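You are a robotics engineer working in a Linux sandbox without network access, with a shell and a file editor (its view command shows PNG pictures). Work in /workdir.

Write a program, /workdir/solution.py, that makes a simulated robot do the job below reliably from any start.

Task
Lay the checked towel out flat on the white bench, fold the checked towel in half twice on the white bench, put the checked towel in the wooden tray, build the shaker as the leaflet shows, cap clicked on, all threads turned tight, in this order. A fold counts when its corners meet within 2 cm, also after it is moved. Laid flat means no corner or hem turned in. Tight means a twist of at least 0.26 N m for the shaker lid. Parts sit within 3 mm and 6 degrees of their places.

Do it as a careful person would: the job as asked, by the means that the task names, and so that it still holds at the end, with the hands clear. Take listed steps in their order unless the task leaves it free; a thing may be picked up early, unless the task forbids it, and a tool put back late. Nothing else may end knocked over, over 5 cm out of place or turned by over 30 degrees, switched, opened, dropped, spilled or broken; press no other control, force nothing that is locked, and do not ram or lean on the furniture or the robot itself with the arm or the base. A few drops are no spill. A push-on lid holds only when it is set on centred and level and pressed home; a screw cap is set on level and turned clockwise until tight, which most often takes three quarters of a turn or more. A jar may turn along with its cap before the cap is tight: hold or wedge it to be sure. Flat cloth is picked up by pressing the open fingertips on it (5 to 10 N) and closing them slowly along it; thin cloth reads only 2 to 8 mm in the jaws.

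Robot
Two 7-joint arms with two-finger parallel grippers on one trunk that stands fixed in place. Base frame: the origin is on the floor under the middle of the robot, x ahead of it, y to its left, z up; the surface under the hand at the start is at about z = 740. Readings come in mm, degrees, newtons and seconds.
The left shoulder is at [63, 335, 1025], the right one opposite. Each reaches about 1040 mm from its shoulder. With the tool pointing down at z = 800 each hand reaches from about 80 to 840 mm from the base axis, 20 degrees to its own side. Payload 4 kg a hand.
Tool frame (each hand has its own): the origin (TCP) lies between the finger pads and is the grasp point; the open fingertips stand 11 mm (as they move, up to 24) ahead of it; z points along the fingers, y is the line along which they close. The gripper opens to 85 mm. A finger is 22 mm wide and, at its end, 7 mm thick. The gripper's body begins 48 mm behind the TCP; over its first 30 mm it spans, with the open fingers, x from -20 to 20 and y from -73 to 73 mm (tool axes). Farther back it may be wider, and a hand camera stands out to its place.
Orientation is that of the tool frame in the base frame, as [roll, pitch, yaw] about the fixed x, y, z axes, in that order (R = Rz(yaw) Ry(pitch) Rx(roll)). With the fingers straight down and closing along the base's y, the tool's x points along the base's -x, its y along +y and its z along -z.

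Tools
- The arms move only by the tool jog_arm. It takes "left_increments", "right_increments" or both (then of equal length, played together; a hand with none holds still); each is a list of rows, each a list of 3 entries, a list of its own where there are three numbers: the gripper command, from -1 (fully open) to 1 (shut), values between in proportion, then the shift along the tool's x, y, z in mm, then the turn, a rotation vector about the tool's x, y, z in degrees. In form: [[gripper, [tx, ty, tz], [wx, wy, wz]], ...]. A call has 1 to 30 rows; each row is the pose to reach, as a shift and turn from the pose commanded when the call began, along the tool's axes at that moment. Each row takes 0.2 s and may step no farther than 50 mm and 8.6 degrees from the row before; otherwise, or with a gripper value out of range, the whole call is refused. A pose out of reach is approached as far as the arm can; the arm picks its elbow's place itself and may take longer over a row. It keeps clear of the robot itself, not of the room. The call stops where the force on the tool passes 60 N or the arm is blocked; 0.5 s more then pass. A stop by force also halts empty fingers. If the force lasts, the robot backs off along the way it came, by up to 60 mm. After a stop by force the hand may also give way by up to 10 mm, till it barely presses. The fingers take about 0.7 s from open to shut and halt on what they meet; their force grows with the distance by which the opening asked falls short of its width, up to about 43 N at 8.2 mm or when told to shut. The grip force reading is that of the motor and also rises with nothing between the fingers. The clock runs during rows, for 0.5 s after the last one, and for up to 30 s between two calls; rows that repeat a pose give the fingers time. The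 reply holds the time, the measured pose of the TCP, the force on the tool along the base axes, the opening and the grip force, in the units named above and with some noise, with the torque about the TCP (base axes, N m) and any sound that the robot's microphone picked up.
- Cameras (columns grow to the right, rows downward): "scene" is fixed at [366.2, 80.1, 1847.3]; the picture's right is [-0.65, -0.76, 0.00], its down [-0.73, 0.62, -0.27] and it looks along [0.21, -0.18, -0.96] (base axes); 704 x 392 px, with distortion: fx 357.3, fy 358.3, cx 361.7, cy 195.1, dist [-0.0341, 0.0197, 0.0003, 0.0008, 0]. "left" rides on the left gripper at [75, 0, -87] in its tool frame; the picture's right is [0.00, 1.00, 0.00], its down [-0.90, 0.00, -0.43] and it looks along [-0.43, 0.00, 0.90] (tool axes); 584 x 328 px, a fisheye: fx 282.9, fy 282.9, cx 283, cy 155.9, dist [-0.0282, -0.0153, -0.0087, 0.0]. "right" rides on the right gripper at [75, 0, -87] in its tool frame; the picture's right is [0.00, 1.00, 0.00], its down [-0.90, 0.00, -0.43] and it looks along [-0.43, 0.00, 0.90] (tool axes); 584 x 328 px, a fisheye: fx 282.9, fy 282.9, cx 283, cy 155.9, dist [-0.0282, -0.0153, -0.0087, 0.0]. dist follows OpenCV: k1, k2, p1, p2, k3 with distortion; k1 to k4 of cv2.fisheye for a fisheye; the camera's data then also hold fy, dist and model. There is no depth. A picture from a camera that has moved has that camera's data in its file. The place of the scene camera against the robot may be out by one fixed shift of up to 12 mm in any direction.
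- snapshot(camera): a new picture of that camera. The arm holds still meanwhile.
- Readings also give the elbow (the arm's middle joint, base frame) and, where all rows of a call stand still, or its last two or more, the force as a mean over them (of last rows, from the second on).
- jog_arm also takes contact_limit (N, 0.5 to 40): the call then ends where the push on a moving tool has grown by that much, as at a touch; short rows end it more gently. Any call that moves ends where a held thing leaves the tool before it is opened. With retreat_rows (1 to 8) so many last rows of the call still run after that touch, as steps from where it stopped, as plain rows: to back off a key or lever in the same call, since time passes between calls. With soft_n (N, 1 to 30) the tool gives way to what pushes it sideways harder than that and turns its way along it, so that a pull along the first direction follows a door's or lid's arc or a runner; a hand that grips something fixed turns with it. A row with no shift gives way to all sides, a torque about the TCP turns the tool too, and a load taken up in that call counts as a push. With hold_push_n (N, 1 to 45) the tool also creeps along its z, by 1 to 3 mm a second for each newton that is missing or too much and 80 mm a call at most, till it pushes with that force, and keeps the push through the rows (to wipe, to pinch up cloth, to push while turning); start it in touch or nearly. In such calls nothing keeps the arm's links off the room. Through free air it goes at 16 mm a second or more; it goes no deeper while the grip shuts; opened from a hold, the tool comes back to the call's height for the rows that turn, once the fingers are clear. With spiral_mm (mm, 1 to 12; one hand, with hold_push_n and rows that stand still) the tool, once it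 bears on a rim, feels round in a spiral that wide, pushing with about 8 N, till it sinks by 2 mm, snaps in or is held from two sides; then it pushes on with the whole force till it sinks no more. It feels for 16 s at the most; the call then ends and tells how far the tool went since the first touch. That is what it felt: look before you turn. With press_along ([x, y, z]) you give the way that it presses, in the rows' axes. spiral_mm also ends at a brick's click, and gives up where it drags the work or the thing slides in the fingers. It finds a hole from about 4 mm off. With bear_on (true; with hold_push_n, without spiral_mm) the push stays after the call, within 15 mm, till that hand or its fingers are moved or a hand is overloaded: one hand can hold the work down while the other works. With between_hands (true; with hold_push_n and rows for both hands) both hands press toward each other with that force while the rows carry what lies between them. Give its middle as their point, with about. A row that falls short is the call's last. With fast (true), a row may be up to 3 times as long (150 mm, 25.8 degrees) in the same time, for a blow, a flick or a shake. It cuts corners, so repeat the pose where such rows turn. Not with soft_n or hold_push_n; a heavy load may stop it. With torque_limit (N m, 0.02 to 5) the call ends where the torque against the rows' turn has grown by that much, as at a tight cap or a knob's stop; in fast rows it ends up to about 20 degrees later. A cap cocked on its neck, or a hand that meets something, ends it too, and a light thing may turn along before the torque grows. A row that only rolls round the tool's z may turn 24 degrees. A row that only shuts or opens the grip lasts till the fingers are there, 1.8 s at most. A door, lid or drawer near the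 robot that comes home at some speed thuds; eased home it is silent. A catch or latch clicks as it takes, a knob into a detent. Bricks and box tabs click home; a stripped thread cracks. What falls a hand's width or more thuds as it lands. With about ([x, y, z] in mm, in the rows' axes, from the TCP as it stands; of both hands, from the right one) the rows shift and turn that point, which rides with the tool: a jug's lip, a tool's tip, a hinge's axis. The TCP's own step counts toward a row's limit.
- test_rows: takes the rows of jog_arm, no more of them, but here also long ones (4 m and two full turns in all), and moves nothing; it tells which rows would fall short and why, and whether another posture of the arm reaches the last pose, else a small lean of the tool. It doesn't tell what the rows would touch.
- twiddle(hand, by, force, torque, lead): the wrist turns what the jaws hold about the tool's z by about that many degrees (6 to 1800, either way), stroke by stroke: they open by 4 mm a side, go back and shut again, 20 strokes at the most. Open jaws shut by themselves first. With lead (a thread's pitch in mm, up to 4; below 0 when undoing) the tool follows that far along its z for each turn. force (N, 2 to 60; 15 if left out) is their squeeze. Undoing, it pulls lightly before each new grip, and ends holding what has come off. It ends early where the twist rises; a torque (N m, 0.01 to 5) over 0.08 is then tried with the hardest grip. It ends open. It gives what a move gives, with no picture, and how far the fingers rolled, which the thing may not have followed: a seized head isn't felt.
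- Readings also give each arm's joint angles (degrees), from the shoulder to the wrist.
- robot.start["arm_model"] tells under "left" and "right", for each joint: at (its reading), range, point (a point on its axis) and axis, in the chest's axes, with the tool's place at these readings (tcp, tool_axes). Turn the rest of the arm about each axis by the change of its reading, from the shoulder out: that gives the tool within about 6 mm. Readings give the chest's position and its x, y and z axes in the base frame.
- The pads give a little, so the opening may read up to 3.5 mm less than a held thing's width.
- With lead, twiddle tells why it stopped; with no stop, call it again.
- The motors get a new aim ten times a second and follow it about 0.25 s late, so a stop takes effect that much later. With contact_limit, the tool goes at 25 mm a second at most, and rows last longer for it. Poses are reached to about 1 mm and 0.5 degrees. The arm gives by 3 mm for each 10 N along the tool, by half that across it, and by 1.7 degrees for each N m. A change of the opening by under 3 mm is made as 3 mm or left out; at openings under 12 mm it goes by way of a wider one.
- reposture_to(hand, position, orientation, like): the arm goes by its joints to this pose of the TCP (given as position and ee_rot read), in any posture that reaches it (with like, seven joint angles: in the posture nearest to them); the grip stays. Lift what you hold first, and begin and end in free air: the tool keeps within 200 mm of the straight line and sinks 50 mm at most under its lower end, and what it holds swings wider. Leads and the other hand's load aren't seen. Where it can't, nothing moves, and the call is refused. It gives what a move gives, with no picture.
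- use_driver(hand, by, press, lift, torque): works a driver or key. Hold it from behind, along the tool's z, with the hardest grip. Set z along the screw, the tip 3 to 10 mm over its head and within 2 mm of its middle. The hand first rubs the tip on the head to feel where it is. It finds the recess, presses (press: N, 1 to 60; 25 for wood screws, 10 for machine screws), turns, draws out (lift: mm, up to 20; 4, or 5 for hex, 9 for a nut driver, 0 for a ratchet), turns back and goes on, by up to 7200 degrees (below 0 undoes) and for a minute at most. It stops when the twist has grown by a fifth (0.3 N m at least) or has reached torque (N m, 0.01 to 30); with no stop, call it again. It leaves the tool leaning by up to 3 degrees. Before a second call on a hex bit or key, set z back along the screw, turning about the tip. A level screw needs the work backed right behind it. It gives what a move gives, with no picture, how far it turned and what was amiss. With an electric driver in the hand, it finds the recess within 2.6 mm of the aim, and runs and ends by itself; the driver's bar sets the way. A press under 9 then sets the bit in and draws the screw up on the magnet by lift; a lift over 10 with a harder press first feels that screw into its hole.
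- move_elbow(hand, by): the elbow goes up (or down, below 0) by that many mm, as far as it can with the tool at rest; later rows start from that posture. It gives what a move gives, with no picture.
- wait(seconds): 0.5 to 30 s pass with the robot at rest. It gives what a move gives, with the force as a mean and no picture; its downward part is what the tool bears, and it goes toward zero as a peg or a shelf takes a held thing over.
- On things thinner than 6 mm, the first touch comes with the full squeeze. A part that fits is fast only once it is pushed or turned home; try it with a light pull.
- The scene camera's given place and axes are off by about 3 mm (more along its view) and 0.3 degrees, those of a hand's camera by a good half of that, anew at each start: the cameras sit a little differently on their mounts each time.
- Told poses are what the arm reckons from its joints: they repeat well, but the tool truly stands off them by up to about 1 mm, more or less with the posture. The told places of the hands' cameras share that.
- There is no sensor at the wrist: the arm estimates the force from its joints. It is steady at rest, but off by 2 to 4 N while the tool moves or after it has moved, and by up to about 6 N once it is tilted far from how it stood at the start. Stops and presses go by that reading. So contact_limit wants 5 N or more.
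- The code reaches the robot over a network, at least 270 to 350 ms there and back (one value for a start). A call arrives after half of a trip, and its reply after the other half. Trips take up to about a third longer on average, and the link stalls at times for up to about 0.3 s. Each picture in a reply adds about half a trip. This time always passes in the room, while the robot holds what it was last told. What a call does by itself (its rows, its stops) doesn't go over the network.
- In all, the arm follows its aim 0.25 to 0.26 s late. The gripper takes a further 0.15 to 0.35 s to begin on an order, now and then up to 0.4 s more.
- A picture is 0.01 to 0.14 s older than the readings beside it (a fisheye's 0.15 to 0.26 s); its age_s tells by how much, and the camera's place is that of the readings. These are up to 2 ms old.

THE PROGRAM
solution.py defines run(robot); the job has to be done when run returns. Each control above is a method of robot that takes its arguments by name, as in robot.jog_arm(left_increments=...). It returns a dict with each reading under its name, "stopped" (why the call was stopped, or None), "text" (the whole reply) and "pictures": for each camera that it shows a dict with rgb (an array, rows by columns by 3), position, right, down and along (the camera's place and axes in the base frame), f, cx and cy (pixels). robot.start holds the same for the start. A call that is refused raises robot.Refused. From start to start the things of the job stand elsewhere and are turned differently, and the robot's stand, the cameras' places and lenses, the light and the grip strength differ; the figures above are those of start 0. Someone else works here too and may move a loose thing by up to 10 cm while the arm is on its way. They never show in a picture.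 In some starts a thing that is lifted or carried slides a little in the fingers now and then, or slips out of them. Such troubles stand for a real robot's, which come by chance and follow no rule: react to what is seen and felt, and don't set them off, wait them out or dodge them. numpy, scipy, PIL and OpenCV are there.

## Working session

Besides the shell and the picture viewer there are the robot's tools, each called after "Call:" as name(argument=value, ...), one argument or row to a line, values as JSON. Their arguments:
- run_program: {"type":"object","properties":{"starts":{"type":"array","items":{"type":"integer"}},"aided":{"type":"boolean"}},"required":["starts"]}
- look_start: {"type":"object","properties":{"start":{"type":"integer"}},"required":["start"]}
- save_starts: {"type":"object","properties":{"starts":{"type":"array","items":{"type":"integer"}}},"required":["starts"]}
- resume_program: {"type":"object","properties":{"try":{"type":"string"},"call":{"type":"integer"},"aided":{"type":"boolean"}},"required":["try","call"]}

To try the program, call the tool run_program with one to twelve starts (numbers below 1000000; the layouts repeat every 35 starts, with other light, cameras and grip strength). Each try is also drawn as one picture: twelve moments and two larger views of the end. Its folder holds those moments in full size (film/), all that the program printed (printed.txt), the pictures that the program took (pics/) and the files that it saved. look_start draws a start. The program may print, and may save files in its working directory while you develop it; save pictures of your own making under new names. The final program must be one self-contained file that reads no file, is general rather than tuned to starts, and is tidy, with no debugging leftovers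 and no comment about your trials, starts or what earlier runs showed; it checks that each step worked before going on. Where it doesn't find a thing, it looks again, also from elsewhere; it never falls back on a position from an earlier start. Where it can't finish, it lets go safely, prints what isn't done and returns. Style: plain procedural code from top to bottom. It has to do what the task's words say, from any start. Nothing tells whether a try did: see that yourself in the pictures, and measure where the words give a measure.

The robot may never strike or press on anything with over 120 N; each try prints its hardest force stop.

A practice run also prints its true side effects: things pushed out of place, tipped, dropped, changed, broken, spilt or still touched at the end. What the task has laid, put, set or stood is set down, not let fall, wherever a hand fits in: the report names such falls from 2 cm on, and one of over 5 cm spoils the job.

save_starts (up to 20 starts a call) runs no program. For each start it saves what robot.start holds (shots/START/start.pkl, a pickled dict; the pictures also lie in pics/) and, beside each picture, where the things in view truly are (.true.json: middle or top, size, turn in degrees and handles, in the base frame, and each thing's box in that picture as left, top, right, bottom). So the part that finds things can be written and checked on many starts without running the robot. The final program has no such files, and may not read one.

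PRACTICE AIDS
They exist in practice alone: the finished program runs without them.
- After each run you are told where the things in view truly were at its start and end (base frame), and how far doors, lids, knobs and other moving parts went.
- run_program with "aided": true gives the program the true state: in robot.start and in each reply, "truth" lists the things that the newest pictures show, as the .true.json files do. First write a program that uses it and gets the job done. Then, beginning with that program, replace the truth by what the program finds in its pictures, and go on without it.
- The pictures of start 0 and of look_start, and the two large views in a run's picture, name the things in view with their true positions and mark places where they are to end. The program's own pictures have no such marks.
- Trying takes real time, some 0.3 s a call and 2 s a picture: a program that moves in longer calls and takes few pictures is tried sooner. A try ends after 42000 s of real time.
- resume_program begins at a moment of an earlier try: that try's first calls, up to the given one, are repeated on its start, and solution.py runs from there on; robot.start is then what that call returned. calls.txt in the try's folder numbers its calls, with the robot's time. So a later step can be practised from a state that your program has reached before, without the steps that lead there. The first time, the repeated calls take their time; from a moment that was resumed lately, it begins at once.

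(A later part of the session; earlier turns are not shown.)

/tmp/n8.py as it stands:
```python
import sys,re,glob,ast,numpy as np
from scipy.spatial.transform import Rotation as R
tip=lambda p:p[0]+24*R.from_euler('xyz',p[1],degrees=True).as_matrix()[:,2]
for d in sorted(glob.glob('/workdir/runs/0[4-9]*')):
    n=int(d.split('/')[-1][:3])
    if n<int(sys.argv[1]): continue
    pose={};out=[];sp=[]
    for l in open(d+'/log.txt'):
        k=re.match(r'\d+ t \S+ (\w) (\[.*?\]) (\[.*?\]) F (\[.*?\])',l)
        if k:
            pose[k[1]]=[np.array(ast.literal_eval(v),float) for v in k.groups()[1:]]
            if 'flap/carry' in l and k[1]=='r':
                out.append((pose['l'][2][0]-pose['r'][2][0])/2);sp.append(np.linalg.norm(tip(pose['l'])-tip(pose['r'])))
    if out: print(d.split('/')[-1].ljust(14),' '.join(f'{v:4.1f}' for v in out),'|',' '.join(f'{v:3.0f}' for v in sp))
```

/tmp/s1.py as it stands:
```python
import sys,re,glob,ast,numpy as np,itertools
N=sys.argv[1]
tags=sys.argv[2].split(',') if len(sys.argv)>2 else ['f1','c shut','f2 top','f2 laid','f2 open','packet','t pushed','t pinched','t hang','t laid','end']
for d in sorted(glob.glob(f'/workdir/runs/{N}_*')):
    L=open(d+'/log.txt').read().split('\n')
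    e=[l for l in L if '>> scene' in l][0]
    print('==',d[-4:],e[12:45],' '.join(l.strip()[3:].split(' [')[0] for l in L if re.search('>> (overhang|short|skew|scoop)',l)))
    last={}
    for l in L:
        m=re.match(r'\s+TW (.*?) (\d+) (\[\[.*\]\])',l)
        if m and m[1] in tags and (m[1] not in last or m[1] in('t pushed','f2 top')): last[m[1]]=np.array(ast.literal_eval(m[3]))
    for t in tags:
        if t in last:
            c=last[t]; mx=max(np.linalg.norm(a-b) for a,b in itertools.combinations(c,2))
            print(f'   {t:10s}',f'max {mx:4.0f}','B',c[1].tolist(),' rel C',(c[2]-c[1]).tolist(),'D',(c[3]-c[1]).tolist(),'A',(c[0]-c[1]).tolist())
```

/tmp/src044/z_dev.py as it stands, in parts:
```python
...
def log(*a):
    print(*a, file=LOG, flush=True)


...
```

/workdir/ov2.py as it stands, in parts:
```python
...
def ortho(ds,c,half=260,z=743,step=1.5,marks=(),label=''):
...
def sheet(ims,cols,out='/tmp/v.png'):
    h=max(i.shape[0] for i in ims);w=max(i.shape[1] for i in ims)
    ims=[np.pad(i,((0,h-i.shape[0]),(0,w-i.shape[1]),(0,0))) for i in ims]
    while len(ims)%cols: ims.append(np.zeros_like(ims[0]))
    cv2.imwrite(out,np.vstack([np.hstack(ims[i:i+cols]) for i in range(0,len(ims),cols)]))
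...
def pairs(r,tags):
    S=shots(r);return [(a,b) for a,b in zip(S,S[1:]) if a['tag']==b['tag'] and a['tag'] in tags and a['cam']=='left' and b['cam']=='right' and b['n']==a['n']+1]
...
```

Call:
run_program(
  starts=[1119,1087,1088,1094,1098,1101,1102,1103,1104,1107,1114,1115],
  aided=true,
)

```text
start 1119: the program ran to its end; ended at 671 s after 257 calls; force stops 0; side effects: none; picture: runs/044_start1119/film.png
truly, at the start (base frame, mm): checked towel middle [604.0, -70.0, 743.0], its own corners [[397.0, 93.0, 744.0], [636.0, -79.0, 743.0], [773.0, -248.0, 741.0], [538.0, -53.0, 742.0]], 57% lying open; white bench top [730.0, 260.0, 740.0], turned -90.0 degrees; linen tray top [663.0, 295.0, 746.0], turned -90.0 degrees; shaker bottle middle [677.0, -331.0, 823.0], turned 180.0 degrees; wire mixing ball middle [470.0, -268.0, 768.0], turned -90.0 degrees; strainer middle [560.0, -268.0, 767.0], turned -90.0 degrees; carry ring middle [533.0, -394.0, 751.0], turned -104.0 degrees; shaker lid middle [422.0, -365.0, 765.0], turned -90.0 degrees; spout cap middle [726.0, -392.0, 750.0], turned -20.0 degrees; grey draining board middle [560.0, -310.0, 746.0], turned -90.0 degrees; wooden tray middle [663.0, 295.0, 752.0], turned -90.0 degrees
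truly, at the end (base frame, mm): checked towel middle [659.0, 285.0, 750.0], its own corners [[546.0, 223.0, 752.0], [546.0, 222.0, 747.0], [548.0, 224.0, 749.0], [552.0, 211.0, 750.0]], 27% lying open; white bench top [730.0, 260.0, 740.0], turned -90.0 degrees; linen tray top [663.0, 295.0, 746.0], turned -90.0 degrees; shaker bottle middle [581.0, -47.0, 815.0], turned 172.0 degrees; carry ring middle [578.0, -61.0, 868.0], turned 165.0 degrees; shaker lid middle [581.0, -47.0, 893.0], turned -113.0 degrees; spout cap middle [581.0, -47.0, 906.0], turned -21.0 degrees; wooden tray middle [663.0, 295.0, 752.0], turned -90.0 degrees; grey draining board middle [562.0, -317.0, 746.0], turned -90.0 degrees; shaker leaflet middle [932.0, -193.0, 873.0], turned -89.0 degrees; pink t-shirt middle [571.0, 533.0, 773.0], its own corners (two of the hem, then the upper outer ends) [[566.0, 534.0, 768.0], [570.0, 507.0, 741.0], [589.0, 582.0, 741.0], [615.0, 434.0, 741.0]], the middle of its top edge [643.0, 523.0, 742.0], 18% lying open

start 1087: the program ran to its end; ended at 653 s after 259 calls; force stops 0; side effects: none; picture: runs/044_start1087/film.png
truly, at the start (base frame, mm): checked towel middle [604.0, -220.0, 743.0], its own corners [[397.0, -57.0, 744.0], [636.0, -229.0, 743.0], [773.0, -398.0, 741.0], [538.0, -203.0, 742.0]], 57% lying open; white bench top [730.0, 110.0, 740.0], turned -90.0 degrees; linen tray top [698.0, 138.0, 746.0], turned -99.0 degrees; shaker bottle middle [668.0, -516.0, 823.0], turned -124.0 degrees; wire mixing ball middle [470.0, -418.0, 768.0], turned -90.0 degrees; strainer middle [560.0, -418.0, 767.0], turned -90.0 degrees; carry ring middle [558.0, -502.0, 752.0], turned -90.0 degrees; shaker lid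 middle [427.0, -483.0, 767.0], turned -173.0 degrees; spout cap middle [472.0, -562.0, 750.0], turned -161.0 degrees; grey draining board middle [560.0, -460.0, 746.0], turned -90.0 degrees
truly, at the end (base frame, mm): checked towel middle [696.0, 124.0, 750.0], its own corners [[570.0, 82.0, 754.0], [576.0, 82.0, 747.0], [575.0, 82.0, 749.0], [572.0, 73.0, 750.0]], 27% lying open; white bench top [730.0, 110.0, 740.0], turned -90.0 degrees; linen tray top [698.0, 138.0, 746.0], turned -99.0 degrees; shaker bottle middle [580.0, -200.0, 815.0], turned -130.0 degrees; carry ring middle [593.0, -201.0, 868.0], turned -95.0 degrees; shaker lid middle [580.0, -200.0, 893.0], turned -161.0 degrees; spout cap middle [580.0, -200.0, 906.0], turned -150.0 degrees; wooden tray middle [698.0, 138.0, 752.0], turned -99.0 degrees; grey draining board middle [560.0, -460.0, 746.0], turned -90.0 degrees; shaker leaflet middle [943.0, -322.0, 873.0], turned -91.0 degrees; pink t-shirt middle [571.0, 383.0, 773.0], its own corners (two of the hem, then the upper outer ends) [[566.0, 385.0, 768.0], [570.0, 357.0, 741.0], [589.0, 432.0, 741.0], [615.0, 284.0, 741.0]], the middle of its top edge [643.0, 373.0, 742.0], 18% lying open

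start 1088: the program ran to its end; ended at 694 s after 279 calls; force stops 0; side effects: none; picture: runs/044_start1088/film.png
truly, at the start (base frame, mm): checked towel middle [604.0, -120.0, 743.0], its own corners [[397.0, 43.0, 744.0], [636.0, -129.0, 743.0], [773.0, -298.0, 741.0], [538.0, -103.0, 742.0]], 57% lying open; white bench top [730.0, 210.0, 740.0], turned -90.0 degrees; linen tray top [582.0, 166.0, 746.0], turned -87.0 degrees; shaker bottle middle [689.0, -421.0, 823.0], turned 116.0 degrees; wire mixing ball middle [470.0, -318.0, 768.0], turned -90.0 degrees; strainer middle [560.0, -318.0, 767.0], turned -90.0 degrees; carry ring middle [558.0, -402.0, 752.0], turned -90.0 degrees; shaker lid middle [448.0, -444.0, 765.0], turned 37.0 degrees; spout cap middle [461.0, -243.0, 750.0], turned -18.0 degrees; grey draining board middle [560.0, -360.0, 746.0], turned -90.0 degrees; wooden tray middle [582.0, 166.0, 752.0], turned -87.0 degrees
truly, at the end (base frame, mm): checked towel middle [585.0, 193.0, 750.0], its own corners [[466.0, 131.0, 753.0], [482.0, 121.0, 747.0], [477.0, 123.0, 748.0], [478.0, 111.0, 749.0]], 27% lying open; white bench top [730.0, 210.0, 740.0], turned -90.0 degrees; linen tray top [581.0, 203.0, 746.0], turned -87.0 degrees; shaker bottle middle [581.0, -98.0, 815.0], turned 116.0 degrees; carry ring middle [594.0, -97.0, 868.0], turned -80.0 degrees; shaker lid middle [581.0, -98.0, 893.0], turned 38.0 degrees; spout cap middle [581.0, -98.0, 906.0], turned 0.0 degrees; wooden tray middle [581.0, 203.0, 752.0], turned -87.0 degrees; grey draining board middle [560.0, -362.0, 746.0], turned -89.0 degrees; shaker leaflet middle [938.0, -147.0, 873.0], turned -93.0 degrees; pink t-shirt middle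 [571.0, 483.0, 773.0], its own corners (two of the hem, then the upper outer ends) [[566.0, 485.0, 768.0], [570.0, 457.0, 741.0], [589.0, 532.0, 741.0], [615.0, 384.0, 741.0]], the middle of its top edge [643.0, 473.0, 742.0], 18% lying open

start 1094: the program ran to its end; ended at 657 s after 262 calls; force stops 0; side effects: none; picture: runs/044_start1094/film.png
truly, at the start (base frame, mm): checked towel middle [504.0, -220.0, 743.0], its own corners [[297.0, -57.0, 744.0], [536.0, -229.0, 743.0], [673.0, -398.0, 741.0], [438.0, -203.0, 742.0]], 57% lying open; white bench top [630.0, 110.0, 740.0], turned -90.0 degrees; linen tray top [483.0, 143.0, 746.0], turned -94.0 degrees; shaker bottle middle [601.0, -507.0, 823.0], turned 33.0 degrees; wire mixing ball middle [379.0, -415.0, 768.0], turned -90.0 degrees; strainer middle [469.0, -415.0, 767.0], turned -90.0 degrees; carry ring middle [468.0, -499.0, 752.0], turned -90.0 degrees; shaker lid middle [371.0, -499.0, 767.0], turned -90.0 degrees; spout cap middle [554.0, -415.0, 758.0], turned -90.0 degrees; wooden tray middle [483.0, 143.0, 752.0], turned -94.0 degrees; grey draining board middle [469.0, -457.0, 746.0], turned -90.0 degrees; shaker leaflet middle [805.0, -263.0, 873.0], turned -89.0 degrees
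truly, at the end (base frame, mm): checked towel middle [480.0, 133.0, 750.0], its own corners [[365.0, 77.0, 754.0], [362.0, 79.0, 747.0], [362.0, 79.0, 749.0], [366.0, 71.0, 750.0]], 27% lying open; white bench top [630.0, 110.0, 740.0], turned -90.0 degrees; linen tray top [483.0, 143.0, 746.0], turned -94.0 degrees; shaker bottle middle [531.0, -202.0, 815.0], turned 31.0 degrees; carry ring middle [545.0, -202.0, 868.0], turned -95.0 degrees; shaker lid middle [531.0, -202.0, 893.0], turned -94.0 degrees; spout cap middle [531.0, -202.0, 906.0], turned -103.0 degrees; wooden tray middle [483.0, 143.0, 752.0], turned -94.0 degrees; shaker leaflet middle [826.0, -263.0, 873.0], turned -88.0 degrees; grey draining board middle [468.0, -454.0, 746.0], turned -91.0 degrees; pink t-shirt middle [471.0, 383.0, 773.0], its own corners (two of the hem, then the upper outer ends) [[466.0, 385.0, 768.0], [470.0, 357.0, 741.0], [489.0, 432.0, 741.0], [515.0, 284.0, 741.0]], the middle of its top edge [543.0, 373.0, 742.0], 18% lying open

start 1098: the program ran to its end; ended at 710 s after 283 calls; force stops 0; side effects: none; picture: runs/044_start1098/film.png
truly, at the start (base frame, mm): checked towel middle [504.0, -120.0, 743.0], its own corners [[297.0, 43.0, 744.0], [536.0, -129.0, 743.0], [673.0, -298.0, 741.0], [438.0, -103.0, 742.0]], 57% lying open; white bench top [630.0, 210.0, 740.0], turned -90.0 degrees; linen tray top [523.0, 216.0, 746.0], turned -93.0 degrees; shaker bottle middle [707.0, -437.0, 769.0], turned 82.0 degrees; wire mixing ball middle [370.0, -318.0, 768.0], turned -90.0 degrees; strainer middle [631.0, -365.0, 759.0], turned 91.0 degrees; carry ring middle [458.0, -402.0, 752.0], turned -90.0 degrees; shaker lid middle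 [362.0, -402.0, 767.0], turned -90.0 degrees; spout cap middle [296.0, -473.0, 750.0], turned -153.0 degrees; grey draining board middle [460.0, -360.0, 746.0], turned -90.0 degrees; wooden tray middle [523.0, 216.0, 752.0], turned -93.0 degrees
truly, at the end (base frame, mm): checked towel middle [521.0, 206.0, 750.0], its own corners [[403.0, 147.0, 751.0], [414.0, 146.0, 747.0], [408.0, 143.0, 748.0], [405.0, 142.0, 750.0]], 27% lying open; white bench top [630.0, 210.0, 740.0], turned -90.0 degrees; linen tray top [523.0, 216.0, 746.0], turned -93.0 degrees; shaker bottle middle [531.0, -99.0, 815.0], turned 157.0 degrees; carry ring middle [544.0, -97.0, 868.0], turned -83.0 degrees; shaker lid middle [531.0, -99.0, 893.0], turned -93.0 degrees; spout cap middle [531.0, -99.0, 906.0], turned -150.0 degrees; wooden tray middle [523.0, 216.0, 752.0], turned -93.0 degrees; grey draining board middle [459.0, -358.0, 746.0], turned -91.0 degrees; shaker leaflet middle [841.0, -202.0, 873.0], turned -94.0 degrees; pink t-shirt middle [471.0, 483.0, 773.0], its own corners (two of the hem, then the upper outer ends) [[466.0, 485.0, 768.0], [470.0, 457.0, 741.0], [489.0, 532.0, 741.0], [515.0, 384.0, 741.0]], the middle of its top edge [543.0, 473.0, 742.0], 18% lying open

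start 1101: the program ran to its end; ended at 671 s after 271 calls; force stops 0; side effects: none; picture: runs/044_start1101/film.png
truly, at the start (base frame, mm): checked towel middle [554.0, -170.0, 743.0], its own corners [[347.0, -7.0, 744.0], [586.0, -179.0, 743.0], [723.0, -348.0, 741.0], [488.0, -153.0, 742.0]], 57% lying open; white bench top [680.0, 160.0, 740.0], turned -90.0 degrees; linen tray top [559.0, 119.0, 746.0], turned -88.0 degrees; shaker bottle middle [635.0, -469.0, 823.0], turned -106.0 degrees; wire mixing ball middle [419.0, -368.0, 768.0], turned -89.0 degrees; strainer middle [509.0, -367.0, 767.0], turned -89.0 degrees; carry ring middle [509.0, -451.0, 752.0], turned -89.0 degrees; shaker lid middle [367.0, -493.0, 763.0], turned -11.0 degrees; spout cap middle [658.0, -406.0, 754.0], turned 91.0 degrees; grey draining board middle [510.0, -409.0, 746.0], turned -89.0 degrees; wooden tray middle [559.0, 119.0, 752.0], turned -88.0 degrees
truly, at the end (base frame, mm): checked towel middle [553.0, 151.0, 749.0], its own corners [[438.0, 91.0, 751.0], [445.0, 84.0, 747.0], [442.0, 84.0, 749.0], [440.0, 82.0, 750.0]], 27% lying open; white bench top [680.0, 160.0, 740.0], turned -90.0 degrees; linen tray top [558.0, 158.0, 746.0], turned -88.0 degrees; shaker bottle middle [581.0, -151.0, 815.0], turned -105.0 degrees; carry ring middle [592.0, -144.0, 868.0], turned -56.0 degrees; shaker lid middle [581.0, -151.0, 893.0], turned -15.0 degrees; spout cap middle [581.0, -151.0, 906.0], turned 107.0 degrees; wooden tray middle [558.0, 158.0, 752.0], turned -88.0 degrees; grey draining board middle [510.0, -409.0, 746.0], turned -89.0 degrees; shaker leaflet middle [879.0, -284.0, 873.0], turned -89.0 degrees; pink t-shirt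 middle [521.0, 433.0, 773.0], its own corners (two of the hem, then the upper outer ends) [[516.0, 435.0, 768.0], [520.0, 407.0, 741.0], [539.0, 482.0, 741.0], [565.0, 334.0, 741.0]], the middle of its top edge [593.0, 423.0, 742.0], 18% lying open

start 1102: the program ran to its end; ended at 711 s after 259 calls; force stops 0; side effects: none; picture: runs/044_start1102/film.png
truly, at the start (base frame, mm): checked towel middle [454.0, -220.0, 743.0], its own corners [[247.0, -57.0, 744.0], [486.0, -229.0, 743.0], [623.0, -398.0, 741.0], [388.0, -203.0, 742.0]], 57% lying open; white bench top [580.0, 110.0, 740.0], turned -90.0 degrees; linen tray top [469.0, 131.0, 746.0], turned -78.0 degrees; shaker bottle middle [495.0, -505.0, 823.0], turned -90.0 degrees; wire mixing ball middle [315.0, -424.0, 768.0], turned -90.0 degrees; strainer middle [596.0, -502.0, 759.0], turned -90.0 degrees; carry ring middle [404.0, -509.0, 752.0], turned -90.0 degrees; shaker lid middle [307.0, -508.0, 767.0], turned -90.0 degrees; spout cap middle [628.0, -424.0, 750.0], turned -145.0 degrees; grey draining board middle [405.0, -467.0, 746.0], turned -90.0 degrees; wooden tray middle [469.0, 131.0, 752.0], turned -78.0 degrees; shaker leaflet middle [785.0, -276.0, 873.0], turned -92.0 degrees
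truly, at the end (base frame, mm): checked towel middle [473.0, 151.0, 774.0], its own corners [[490.0, 242.0, 768.0], [492.0, 112.0, 747.0], [462.0, 153.0, 747.0], [442.0, 224.0, 748.0]], 20% lying open; white bench top [580.0, 110.0, 740.0], turned -90.0 degrees; linen tray top [469.0, 131.0, 746.0], turned -78.0 degrees; shaker bottle middle [482.0, -198.0, 815.0], turned -97.0 degrees; wire mixing ball middle [487.0, -201.0, 764.0], turned -95.0 degrees; carry ring middle [496.0, -199.0, 868.0], turned -95.0 degrees; shaker lid middle [482.0, -198.0, 893.0], turned -98.0 degrees; spout cap middle [482.0, -198.0, 906.0], turned -144.0 degrees; wooden tray middle [469.0, 131.0, 752.0], turned -78.0 degrees; shaker leaflet middle [785.0, -276.0, 873.0], turned -92.0 degrees; grey draining board middle [403.0, -463.0, 746.0], turned -92.0 degrees; pink t-shirt middle [421.0, 383.0, 773.0], its own corners (two of the hem, then the upper outer ends) [[416.0, 385.0, 768.0], [420.0, 357.0, 741.0], [439.0, 432.0, 741.0], [465.0, 284.0, 741.0]], the middle of its top edge [493.0, 373.0, 742.0], 18% lying open
TROUBLE the towel would not lie flat

start 1103: the program ran to its end; ended at 711 s after 287 calls; force stops 0; side effects: none; picture: runs/044_start1103/film.png
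truly, at the start (base frame, mm): checked towel middle [604.0, -70.0, 743.0], its own corners [[397.0, 93.0, 744.0], [636.0, -79.0, 743.0], [773.0, -248.0, 741.0], [538.0, -53.0, 742.0]], 57% lying open; white bench top [730.0, 260.0, 740.0], turned -90.0 degrees; linen tray top [584.0, 286.0, 746.0], turned -75.0 degrees; shaker bottle middle [748.0, -337.0, 815.0], turned -87.0 degrees; wire mixing ball middle [468.0, -169.0, 759.0], turned 126.0 degrees; strainer middle [562.0, -279.0, 767.0], turned -90.0 degrees; carry ring middle [591.0, -378.0, 752.0], turned -31.0 degrees; shaker lid middle [451.0, -410.0, 764.0], turned 130.0 degrees; spout cap middle [647.0, -280.0, 758.0], turned -90.0 degrees; grey draining board middle [562.0, -321.0, 746.0], turned -90.0 degrees; wooden tray middle [584.0, 286.0, 752.0], turned -75.0 degrees
truly, at the end (base frame, mm): checked towel middle [584.0, 280.0, 752.0], its own corners [[501.0, 192.0, 754.0], [487.0, 186.0, 747.0], [490.0, 184.0, 748.0], [500.0, 184.0, 752.0]], 27% lying open; white bench top [730.0, 260.0, 740.0], turned -90.0 degrees; linen tray top [584.0, 286.0, 746.0], turned -75.0 degrees; shaker bottle middle [516.0, -48.0, 815.0], turned -84.0 degrees; carry ring middle [526.0, -39.0, 868.0], turned -49.0 degrees; shaker lid middle [516.0, -48.0, 893.0], turned 118.0 degrees; spout cap middle [516.0, -48.0, 906.0], turned -90.0 degrees; wooden tray middle [584.0, 286.0, 752.0], turned -75.0 degrees; grey draining board middle [560.0, -322.0, 746.0], turned -90.0 degrees; pink t-shirt middle [571.0, 533.0, 773.0], its own corners (two of the hem, then the upper outer ends) [[566.0, 535.0, 768.0], [570.0, 507.0, 741.0], [589.0, 582.0, 741.0], [615.0, 434.0, 741.0]], the middle of its top edge [643.0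, 523.0, 742.0], 18% lying open; shaker leaflet middle [928.0, -144.0, 873.0], turned -87.0 degrees

start 1104: the program ran to its end; ended at 643 s after 260 calls; force stops 0; side effects: none; picture: runs/044_start1104/film.png
truly, at the start (base frame, mm): checked towel middle [554.0, -170.0, 743.0], its own corners [[347.0, -7.0, 744.0], [586.0, -179.0, 743.0], [723.0, -348.0, 741.0], [488.0, -153.0, 742.0]], 57% lying open; white bench top [680.0, 160.0, 740.0], turned -90.0 degrees; linen tray top [593.0, 160.0, 746.0], turned -98.0 degrees; shaker bottle middle [600.0, -448.0, 823.0], turned -90.0 degrees; wire mixing ball middle [391.0, -287.0, 759.0], turned -95.0 degrees; strainer middle [499.0, -430.0, 767.0], turned 33.0 degrees; carry ring middle [707.0, -427.0, 744.0], turned -93.0 degrees; shaker lid middle [412.0, -452.0, 767.0], turned -90.0 degrees; spout cap middle [595.0, -368.0, 758.0], turned -90.0 degrees; wooden tray middle [593.0, 160.0, 752.0], turned -98.0 degrees; grey draining board middle [510.0, -410.0, 746.0], turned -90.0 degrees
truly, at the end (base frame, mm): checked towel middle [593.0, 151.0, 750.0], its own corners [[473.0, 107.0, 753.0], [474.0, 105.0, 747.0], [473.0, 105.0, 749.0], [473.0, 100.0, 751.0]], 27% lying open; white bench top [680.0, 160.0, 740.0], turned -90.0 degrees; linen tray top [593.0, 160.0, 746.0], turned -98.0 degrees; shaker bottle middle [580.0, -152.0, 815.0], turned -90.0 degrees; carry ring middle [593.0, -152.0, 868.0], turned -90.0 degrees; shaker lid middle [580.0, -152.0, 893.0], turned -90.0 degrees; spout cap middle [580.0, -152.0, 906.0], turned -90.0 degrees; wooden tray middle [593.0, 160.0, 752.0], turned -98.0 degrees; shaker leaflet middle [887.0, -215.0, 873.0], turned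 -95.0 degrees; grey draining board middle [510.0, -410.0, 746.0], turned -90.0 degrees; pink t-shirt middle [521.0, 433.0, 773.0], its own corners (two of the hem, then the upper outer ends) [[516.0, 434.0, 768.0], [520.0, 407.0, 741.0], [539.0, 482.0, 741.0], [565.0, 334.0, 741.0]], the middle of its top edge [593.0, 423.0, 742.0], 18% lying open

start 1107: the program ran to its end; ended at 702 s after 271 calls; force stops 0; side effects: none; picture: runs/044_start1107/film.png
truly, at the start (base frame, mm): checked towel middle [562.0, -138.0, 743.0], its own corners [[353.0, 22.0, 744.0], [594.0, -147.0, 743.0], [734.0, -314.0, 741.0], [496.0, -122.0, 742.0]], 58% lying open; white bench top [680.0, 160.0, 740.0], turned -90.0 degrees; linen tray top [575.0, 164.0, 746.0], turned -91.0 degrees; shaker bottle middle [600.0, -448.0, 823.0], turned -90.0 degrees; wire mixing ball middle [420.0, -368.0, 768.0], turned -90.0 degrees; strainer middle [705.0, -408.0, 759.0], turned 55.0 degrees; carry ring middle [508.0, -452.0, 752.0], turned -90.0 degrees; shaker lid middle [389.0, -451.0, 767.0], turned -157.0 degrees; spout cap middle [474.0, -383.0, 758.0], turned -126.0 degrees; grey draining board middle [510.0, -410.0, 746.0], turned -90.0 degrees; wooden tray middle [575.0, 164.0, 752.0], turned -91.0 degrees
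truly, at the end (base frame, mm): checked towel middle [574.0, 176.0, 749.0], its own corners [[454.0, 122.0, 752.0], [461.0, 116.0, 747.0], [461.0, 118.0, 748.0], [461.0, 107.0, 750.0]], 27% lying open; white bench top [680.0, 160.0, 740.0], turned -90.0 degrees; linen tray top [576.0, 185.0, 746.0], turned -91.0 degrees; shaker bottle middle [580.0, -118.0, 815.0], turned -91.0 degrees; carry ring middle [593.0, -115.0, 868.0], turned -77.0 degrees; shaker lid middle [580.0, -118.0, 893.0], turned -157.0 degrees; spout cap middle [580.0, -118.0, 906.0], turned -126.0 degrees; wooden tray middle [576.0, 185.0, 752.0], turned -91.0 degrees; grey draining board middle [510.0, -410.0, 746.0], turned -90.0 degrees; shaker leaflet middle [916.0, -253.0, 873.0], turned -90.0 degrees; pink t-shirt middle [521.0, 433.0, 773.0], its own corners (two of the hem, then the upper outer ends) [[516.0, 434.0, 768.0], [520.0, 407.0, 741.0], [539.0, 482.0, 741.0], [565.0, 334.0, 741.0]], the middle of its top edge [593.0, 423.0, 742.0], 18% lying open

start 1114: the program ran to its end; ended at 722 s after 278 calls; force stops 0; side effects: none; picture: runs/044_start1114/film.png
truly, at the start (base frame, mm): checked towel middle [604.0, -70.0, 743.0], its own corners [[397.0, 93.0, 744.0], [636.0, -79.0, 743.0], [773.0, -248.0, 741.0], [538.0, -53.0, 742.0]], 57% lying open; white bench top [730.0, 260.0, 740.0], turned -90.0 degrees; linen tray top [630.0, 257.0, 746.0], turned -111.0 degrees; shaker bottle middle [789.0, -308.0, 798.0], turned 90.0 degrees; wire mixing ball middle [428.0, -280.0, 767.0], turned 150.0 degrees; strainer middle [560.0, -268.0, 767.0], turned -90.0 degrees; carry ring middle [558.0, -352.0, 752.0], turned -90.0 degrees; shaker lid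 middle [465.0, -398.0, 766.0], turned 96.0 degrees; spout cap middle [810.0, -362.0, 750.0], turned -10.0 degrees; grey draining board middle [560.0, -310.0, 746.0], turned -90.0 degrees
truly, at the end (base frame, mm): checked towel middle [633.0, 262.0, 750.0], its own corners [[504.0, 253.0, 755.0], [506.0, 247.0, 747.0], [506.0, 247.0, 749.0], [504.0, 244.0, 752.0]], 28% lying open; white bench top [730.0, 260.0, 740.0], turned -90.0 degrees; linen tray top [636.0, 273.0, 746.0], turned -112.0 degrees; shaker bottle middle [581.0, -55.0, 815.0], turned 93.0 degrees; carry ring middle [595.0, -55.0, 868.0], turned -93.0 degrees; shaker lid middle [581.0, -55.0, 893.0], turned 90.0 degrees; spout cap middle [581.0, -55.0, 906.0], turned -7.0 degrees; wooden tray middle [636.0, 273.0, 752.0], turned -112.0 degrees; grey draining board middle [560.0, -310.0, 746.0], turned -90.0 degrees; shaker leaflet middle [947.0, -108.0, 873.0], turned -95.0 degrees; pink t-shirt middle [571.0, 533.0, 773.0], its own corners (two of the hem, then the upper outer ends) [[566.0, 534.0, 768.0], [570.0, 507.0, 741.0], [589.0, 582.0, 741.0], [615.0, 434.0, 741.0]], the middle of its top edge [643.0, 523.0, 742.0], 18% lying open

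start 1115: the program ran to its end; ended at 679 s after 272 calls; force stops 0; side effects: none; picture: runs/044_start1115/film.png
truly, at the start (base frame, mm): checked towel middle [454.0, -120.0, 743.0], its own corners [[247.0, 43.0, 744.0], [486.0, -129.0, 743.0], [623.0, -298.0, 741.0], [388.0, -103.0, 742.0]], 57% lying open; white bench top [580.0, 210.0, 740.0], turned -90.0 degrees; linen tray top [418.0, 215.0, 746.0], turned -101.0 degrees; shaker bottle middle [499.0, -418.0, 823.0], turned -95.0 degrees; wire mixing ball middle [321.0, -233.0, 759.0], turned -136.0 degrees; strainer middle [584.0, -320.0, 759.0], turned -178.0 degrees; carry ring middle [415.0, -433.0, 752.0], turned -176.0 degrees; shaker lid middle [312.0, -402.0, 767.0], turned -90.0 degrees; spout cap middle [394.0, -337.0, 758.0], turned 34.0 degrees; wooden tray middle [418.0, 215.0, 752.0], turned -101.0 degrees; grey draining board middle [410.0, -360.0, 746.0], turned -90.0 degrees
truly, at the end (base frame, mm): checked towel middle [409.0, 205.0, 750.0], its own corners [[286.0, 167.0, 752.0], [286.0, 169.0, 747.0], [288.0, 169.0, 749.0], [287.0, 160.0, 751.0]], 27% lying open; white bench top [580.0, 210.0, 740.0], turned -90.0 degrees; linen tray top [418.0, 215.0, 746.0], turned -101.0 degrees; shaker bottle middle [482.0, -100.0, 815.0], turned -100.0 degrees; carry ring middle [494.0, -107.0, 868.0], turned -118.0 degrees; shaker lid middle [482.0, -100.0, 893.0], turned -95.0 degrees; spout cap middle [482.0, -100.0, 906.0], turned 35.0 degrees; wooden tray middle [418.0, 215.0, 752.0], turned -101.0 degrees; shaker leaflet middle [780.0, -185.0, 873.0], turned -90.0 degrees; grey draining board middle [412.0, -359.0, 746.0], turned -90.0 degrees; pink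 t-shirt middle [421.0, 483.0, 773.0], its own corners (two of the hem, then the upper outer ends) [[416.0, 485.0, 768.0], [420.0, 457.0, 741.0], [439.0, 532.0, 741.0], [465.0, 384.0, 741.0]], the middle of its top edge [493.0, 473.0, 742.0], 18% lying open
```

```bash
cd /workdir; python3 /tmp/n1.py 44; python3 /tmp/n8.py 44; python3 /tmp/s1.py 044 "f2 open,end" | cut -c1-150; grep -h ">> rows\|flat step\|>> nudge\|>> leaflet\|>> foot\|>> scene" runs/044_start1102/log.txt
```

```text
044 1087  e 380 y -199 pitch   10 | off   -2   -6 | held-tip   -1  -16   34 | flop   -8  -20 | top-tip   -9  -36 | base-est    2    9 se    9 true   14 | ten    1 skew  -27 span  199 A-D    2    8
044 1088  e 382 y  -97 pitch   10 | off   -3    0 | held-tip    3  -22   31 | flop  -12  -14 | top-tip   -9  -35 | base-est    3    4 se    8 true   17 | ten   -2 skew  -39 span  199 A-D   -4   17
044 1094  e 281 y -199 pitch   10 | off    7   -5 | held-tip    6  -22   33 | flop   -8  -18 | top-tip   -2  -40 | base-est    0    5 se    5 true    6 | ten   -1 skew  -30 span  211 A-D    0    4
044 1098  e 282 y  -95 pitch   10 | off   -2   -0 | held-tip    1  -23   32 | flop   -8  -16 | top-tip   -7  -38 | base-est    3    1 se    3 true    2 | ten    1 skew  -18 span  201 A-D    3    3
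044 1101  e 331 y -148 pitch   10 | off   -4    1 | held-tip   -1  -21   30 | flop   -6  -15 | top-tip   -7  -36 | base-est    5    2 se    5 true    5 | ten    1 skew  -20 span  209 A-D   -1    7
044 1103  e 381 y  -46 pitch   10 | off    7    0 | held-tip   -0  -18   26 | flop   -2  -16 | top-tip   -2  -34 | base-est    0    4 se    6 true    5 | ten    1 skew  -23 span  211 A-D    6    4
044 1104  e 333 y -149 pitch   11 | off    2   -2 | held-tip    2  -23   32 | flop   -6  -16 | top-tip   -4  -39 | base-est    2    2 se    2 true    2 | ten   -1 skew  -25 span  211 A-D    1    5
044 1107  e 333 y -116 pitch   10 | off   -2   -4 | held-tip    3  -23   31 | flop  -10  -14 | top-tip   -8  -36 | base-est    2    6 se    9 true   14 | ten   -2 skew  -23 span  200 A-D   -4   12
044 1114  e 379 y  -46 pitch   10 | off    2    2 | held-tip    2  -20   30 | flop   -6  -16 | top-tip   -4  -36 | base-est    3    0 se    5 true    1 | ten    0 skew  -25 span  211 A-D    1    6
044 1115  e 231 y  -98 pitch   12 | off    5   -7 | held-tip    3  -22   31 | flop   -6  -18 | top-tip   -4  -40 | base-est    0    6 se    5 true    8 | ten    1 skew  -31 span  206 A-D    0    5
044 1119  e 380 y  -47 pitch   10 | off    6   -6 | held-tip   16  -27   37 | flop  -16  -18 | top-tip    0  -46 | base-est    3   -2 se    3 true    0 | ten    1 skew  -29 span  210 A-D   -5   10
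044_start1087   0.9  4.2  4.4  4.3  0.6  0.5  0.7  0.4  0.5  1.1 | 198 204 205 205 202 198 199 199 199 199
044_start1088  -0.5  3.6  5.5  2.8 -0.6 -0.9 -0.2 -0.8 -1.6 -1.9 | 199 205 206 204 202 199 199 198 199 199
044_start1094  -0.8 -0.6  0.6  0.1  0.2  1.1 -0.4 -0.5 -0.1 -0.6 | 201 210 211 211 211 211 211 210 211 211
044_start1098  -0.3  3.5  2.8  0.9  0.1  1.6  1.5  1.2  1.5  1.2 | 196 204 203 202 200 200 201 200 200 201
044_start1101  -0.8 -0.1  0.3 -0.9  0.2  0.7  1.6  1.2  1.2  0.8 | 196 209 208 208 209 208 209 209 207 209
044_start1103  -0.6  0.3 -0.1  0.6  0.3 -0.6  0.0  0.3  0.6  0.6 | 210 211 211 211 211 211 211 211 211 211
044_start1104  -0.4  0.3  1.3  1.4  0.2  0.2 -0.6 -0.3 -0.4 -1.1 | 201 210 212 210 211 210 212 211 211 211
044_start1107  -0.6  4.3  4.5  1.8  0.4 -0.9 -0.1 -1.8 -1.2 -1.8 | 200 206 206 205 203 200 201 199 201 200
044_start1114  -0.8 -0.4 -0.2  0.0  0.2  0.3  0.0  0.5  0.5  0.3 | 199 211 211 210 211 210 210 211 211 211
044_start1115  -1.0  0.8  0.8  1.2  0.9  0.9  2.1  0.8  1.5  1.1 | 197 207 208 208 208 208 208 206 206 206
044_start1119   1.0  1.4  2.0  1.1  1.2  0.7  2.0  1.9  1.4  0.7 | 204 211 211 211 211 211 212 211 211 210
== 1087  [ 594. -199.] 380.2 [839, 847] ( overhang 2.4 scoop 3.2 short 22 short 22 short 10 overhang 4.8
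   f2 open    max   13 B [407, -203, 741]  rel C [-4, -4, 2] D [-5, -12, 3] A [-3, -4, 12]
   end        max   10 B [576, 82, 747]  rel C [-1, 0, 2] D [-4, -9, 3] A [-6, 0, 7]
== 1088  [589. -97.] 382.1 [825, 841] (ar overhang 2.4 scoop 2.4 short 22 short 22 short 18 overhang 4.8
   f2 open    max   20 B [413, -107, 741]  rel C [-4, 3, 1] D [-3, -7, 3] A [-7, 10, 13]
   end        max   24 B [482, 121, 747]  rel C [-5, 2, 1] D [-4, -10, 2] A [-16, 10, 6]
== 1094  [ 488. -199.] 280.6 [700, 692] ( overhang 2.7 scoop 2.3 short 20 short 5 overhang 4.4
   f2 open    max   14 B [279, -213, 741]  rel C [0, -4, 1] D [7, -9, 4] A [7, -5, 11]
   end        max    9 B [362, 79, 747]  rel C [0, 0, 2] D [4, -8, 3] A [3, -2, 7]
== 1098  [491. -95.] 281.7 [715, 747] (ar overhang 2.5 scoop 3.1 short 22 short 18 overhang 4.3
   f2 open    max   10 B [291, -117, 741]  rel C [-4, -4, 2] D [-5, -4, 3] A [-2, -1, 10]
   end        max   12 B [414, 146, 747]  rel C [-6, -3, 1] D [-9, -4, 3] A [-11, 1, 4]
== 1101  [ 538. -148.] 331.0 [754, 754] ( overhang 2.4 scoop 2.9 short 22 short 13 overhang 5.1
   f2 open    max    8 B [341, -175, 741]  rel C [-2, -1, 2] D [-4, -3, 3] A [-5, 4, 5]
   end        max   11 B [445, 84, 747]  rel C [-3, 0, 2] D [-5, -2, 3] A [-7, 7, 4]
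== 1102  [ 440. -196.] 230.8 [668, 676] ( 
   end        max  132 B [492, 112, 747]  rel C [-30, 41, 0] D [-50, 112, 1] A [-2, 130, 21]
== 1103  [589. -46.] 380.6 [810, 785] (ar overhang 3.6 scoop 2.8 short 22 short 22 short 5 overhang 4.4
   f2 open    max   13 B [396, -66, 741]  rel C [2, -5, 1] D [5, -4, 5] A [11, 0, 6]
   end        max   17 B [487, 186, 747]  rel C [3, -2, 1] D [13, -2, 5] A [14, 6, 7]
== 1104  [ 542. -149.] 332.9 [768, 801] ( overhang 2.3 scoop 2.3 short 16 short 11 overhang 4.4
   f2 open    max    7 B [331, -167, 741]  rel C [-3, -3, 2] D [0, -6, 4] A [1, -1, 5]
   end        max    7 B [474, 105, 747]  rel C [-1, 0, 2] D [-1, -5, 4] A [-1, 2, 6]
== 1107  [ 547. -116.] 332.8 [806, 806] ( overhang 2.3 scoop 2.9 short 22 short 22 short 14 overhang 4.7
   f2 open    max   16 B [359, -125, 741]  rel C [-3, 1, 1] D [-1, -10, 3] A [-5, 2, 12]
   end        max   17 B [461, 116, 747]  rel C [0, 2, 1] D [0, -9, 3] A [-7, 6, 5]
== 1114  [588. -46.] 379.1 [832, 857] (ar overhang 2.3 scoop 2.9 short 22 short 14 overhang 4.9
   f2 open    max   11 B [388, -73, 741]  rel C [-2, -1, 2] D [0, -2, 5] A [1, 4, 10]
   end        max   10 B [506, 247, 747]  rel C [0, 0, 2] D [-2, -3, 5] A [-2, 6, 8]
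== 1115  [442. -98.] 231.2 [652, 652] (ar overhang 3.7 scoop 2.8 short 19 short 9 overhang 5.3
   f2 open    max   14 B [228, -110, 741]  rel C [0, -7, 1] D [5, -13, 3] A [5, -8, 5]
   end        max   10 B [286, 169, 747]  rel C [2, 0, 2] D [1, -9, 4] A [0, -2, 5]
== 1119  [587. -47.] 380.1 [823, 815] (ar overhang 1.5 overhang 1.5 overhang 2.5 scoop 2.5 short 22 short 15 overhang 4.4
   f2 open    max   16 B [393, -57, 741]  rel C [0, 1, 2] D [9, -11, 6] A [4, -1, 6]
   end        max   14 B [546, 222, 747]  rel C [2, 2, 2] D [6, -11, 3] A [0, 1, 5]
    >> scene [ 440. -196.] 230.8 [668, 676] (array([469.9127424 , 127.66216817]), np.float64(12.0))
    >> nudge 5
    >> leaflet {'left': np.float64(4.671507542052041), 'right': np.float64(9.646832640197658)}
    >> foot [670, 678]
    >> rows [8 8 8 8 4 2 0 0 0 0 0] [34 34 32 30 38 40 36 34]
    >> rows [8 8 8 8 8 8 8 8 8 8 8] [16  8 12 14 32 38 36 30]
    >> rows [8 8 8 8 8 8 8 0 0 0 0] [12 10 12 16 10 14 14 12]
    >> rows [7 8 8 8 8 8 8 8 8 8 7] [ 8  8 10 10 16 16 14 18]
    >> rows [8 8 8 8 8 8 7 0 0 0 0] [12 12 10 10 12 16 16 20]
    >> rows [8 8 8 8 8 8 8 8 8 8 0] [38 26 36 36 44 44 40 34]
    >> rows [8 8 8 8 8 8 8 8 1 0 0] [10 10 10 14 18 14 10 12]
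    >> rows [8 8 8 8 8 8 8 8 8 8 0] [40 36 38 36 44 44 40 38]
```

```bash
cd /workdir; cat /tmp/h1.py; grep -n "TW \(flat\|l1\)" runs/044_start1102/log.txt | awk 'NR%2==1' | cut -c1-140; cat > /tmp/n11.py <<'E'
import sys;sys.path.insert(0,'/workdir')
from ov2 import *
r=f'/workdir/runs/{sys.argv[1]}_start{sys.argv[2]}'
L=open(r+'/log.txt').read();edge=float(re.search(r'>> scene \[.*?\] (\S+)',L)[1]);y=float(re.search(r'>> scene \[\s*\S+\s+(\S+?)\s*\]',L)[1])
ims=[ortho(p,(edge+210,y),half=290,step=1.6,label=f"{p[0]['tag']} {p[0]['n']}") for p in pairs(r,sys.argv[3].split(','))]
sheet(ims,int(sys.argv[4]))
E
python3 /tmp/n11.py 044 1102 l1,flat 4
```

```text
import sys;sys.path.insert(0,'/workdir')
from ov2 import *
# ortho views at a tag with true corners
n=int(sys.argv[1]);tags=sys.argv[2].split(',');ims=[]
want=list(map(int,sys.argv[4].split(','))) if len(sys.argv)>4 else None
for r in runs(n):
    if want and st(r) not in want: continue
    S=shots(r)
    for t in tags:
        k=[d for d in S if d['tag']==t and 'T' in d]
        if not k: continue
        d=k[0];c=np.array(d['T'])[:,:2].mean(0)+[110,70]
        ims.append(ortho([d],c,150,750,0.8,label=f"{st(r)} {t}"))
sheet(ims,int(sys.argv[3]))
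142:   TW l1 31 [[539, -35, 741], [550, -346, 741], [359, -402, 752], [323, -176, 742]] 0.55 778.0
184:   TW flat 43 [[693, -42, 741], [653, -344, 741], [228, -344, 741], [237, -31, 741]] 0.98 759.0
225:   TW l1 55 [[512, -16, 741], [513, -325, 741], [425, -342, 741], [426, -30, 741]] 0.59 761.0
267:   TW flat 67 [[656, -34, 743], [637, -341, 749], [238, -386, 741], [213, -73, 728]] 0.95 772.0
307:   TW l1 78 [[530, -20, 743], [510, -331, 741], [414, -344, 741], [424, -30, 741]] 0.6 762.0
349:   TW flat 90 [[608, -47, 741], [617, -350, 741], [225, -357, 741], [222, -43, 741]] 0.94 759.0
389:   TW l1 101 [[550, -25, 741], [546, -333, 741], [366, -344, 741], [384, -30, 741]] 0.68 760.0
431:   TW flat 113 [[611, -44, 741], [641, -347, 753], [233, -365, 741], [223, -50, 741]] 0.95 759.0
```

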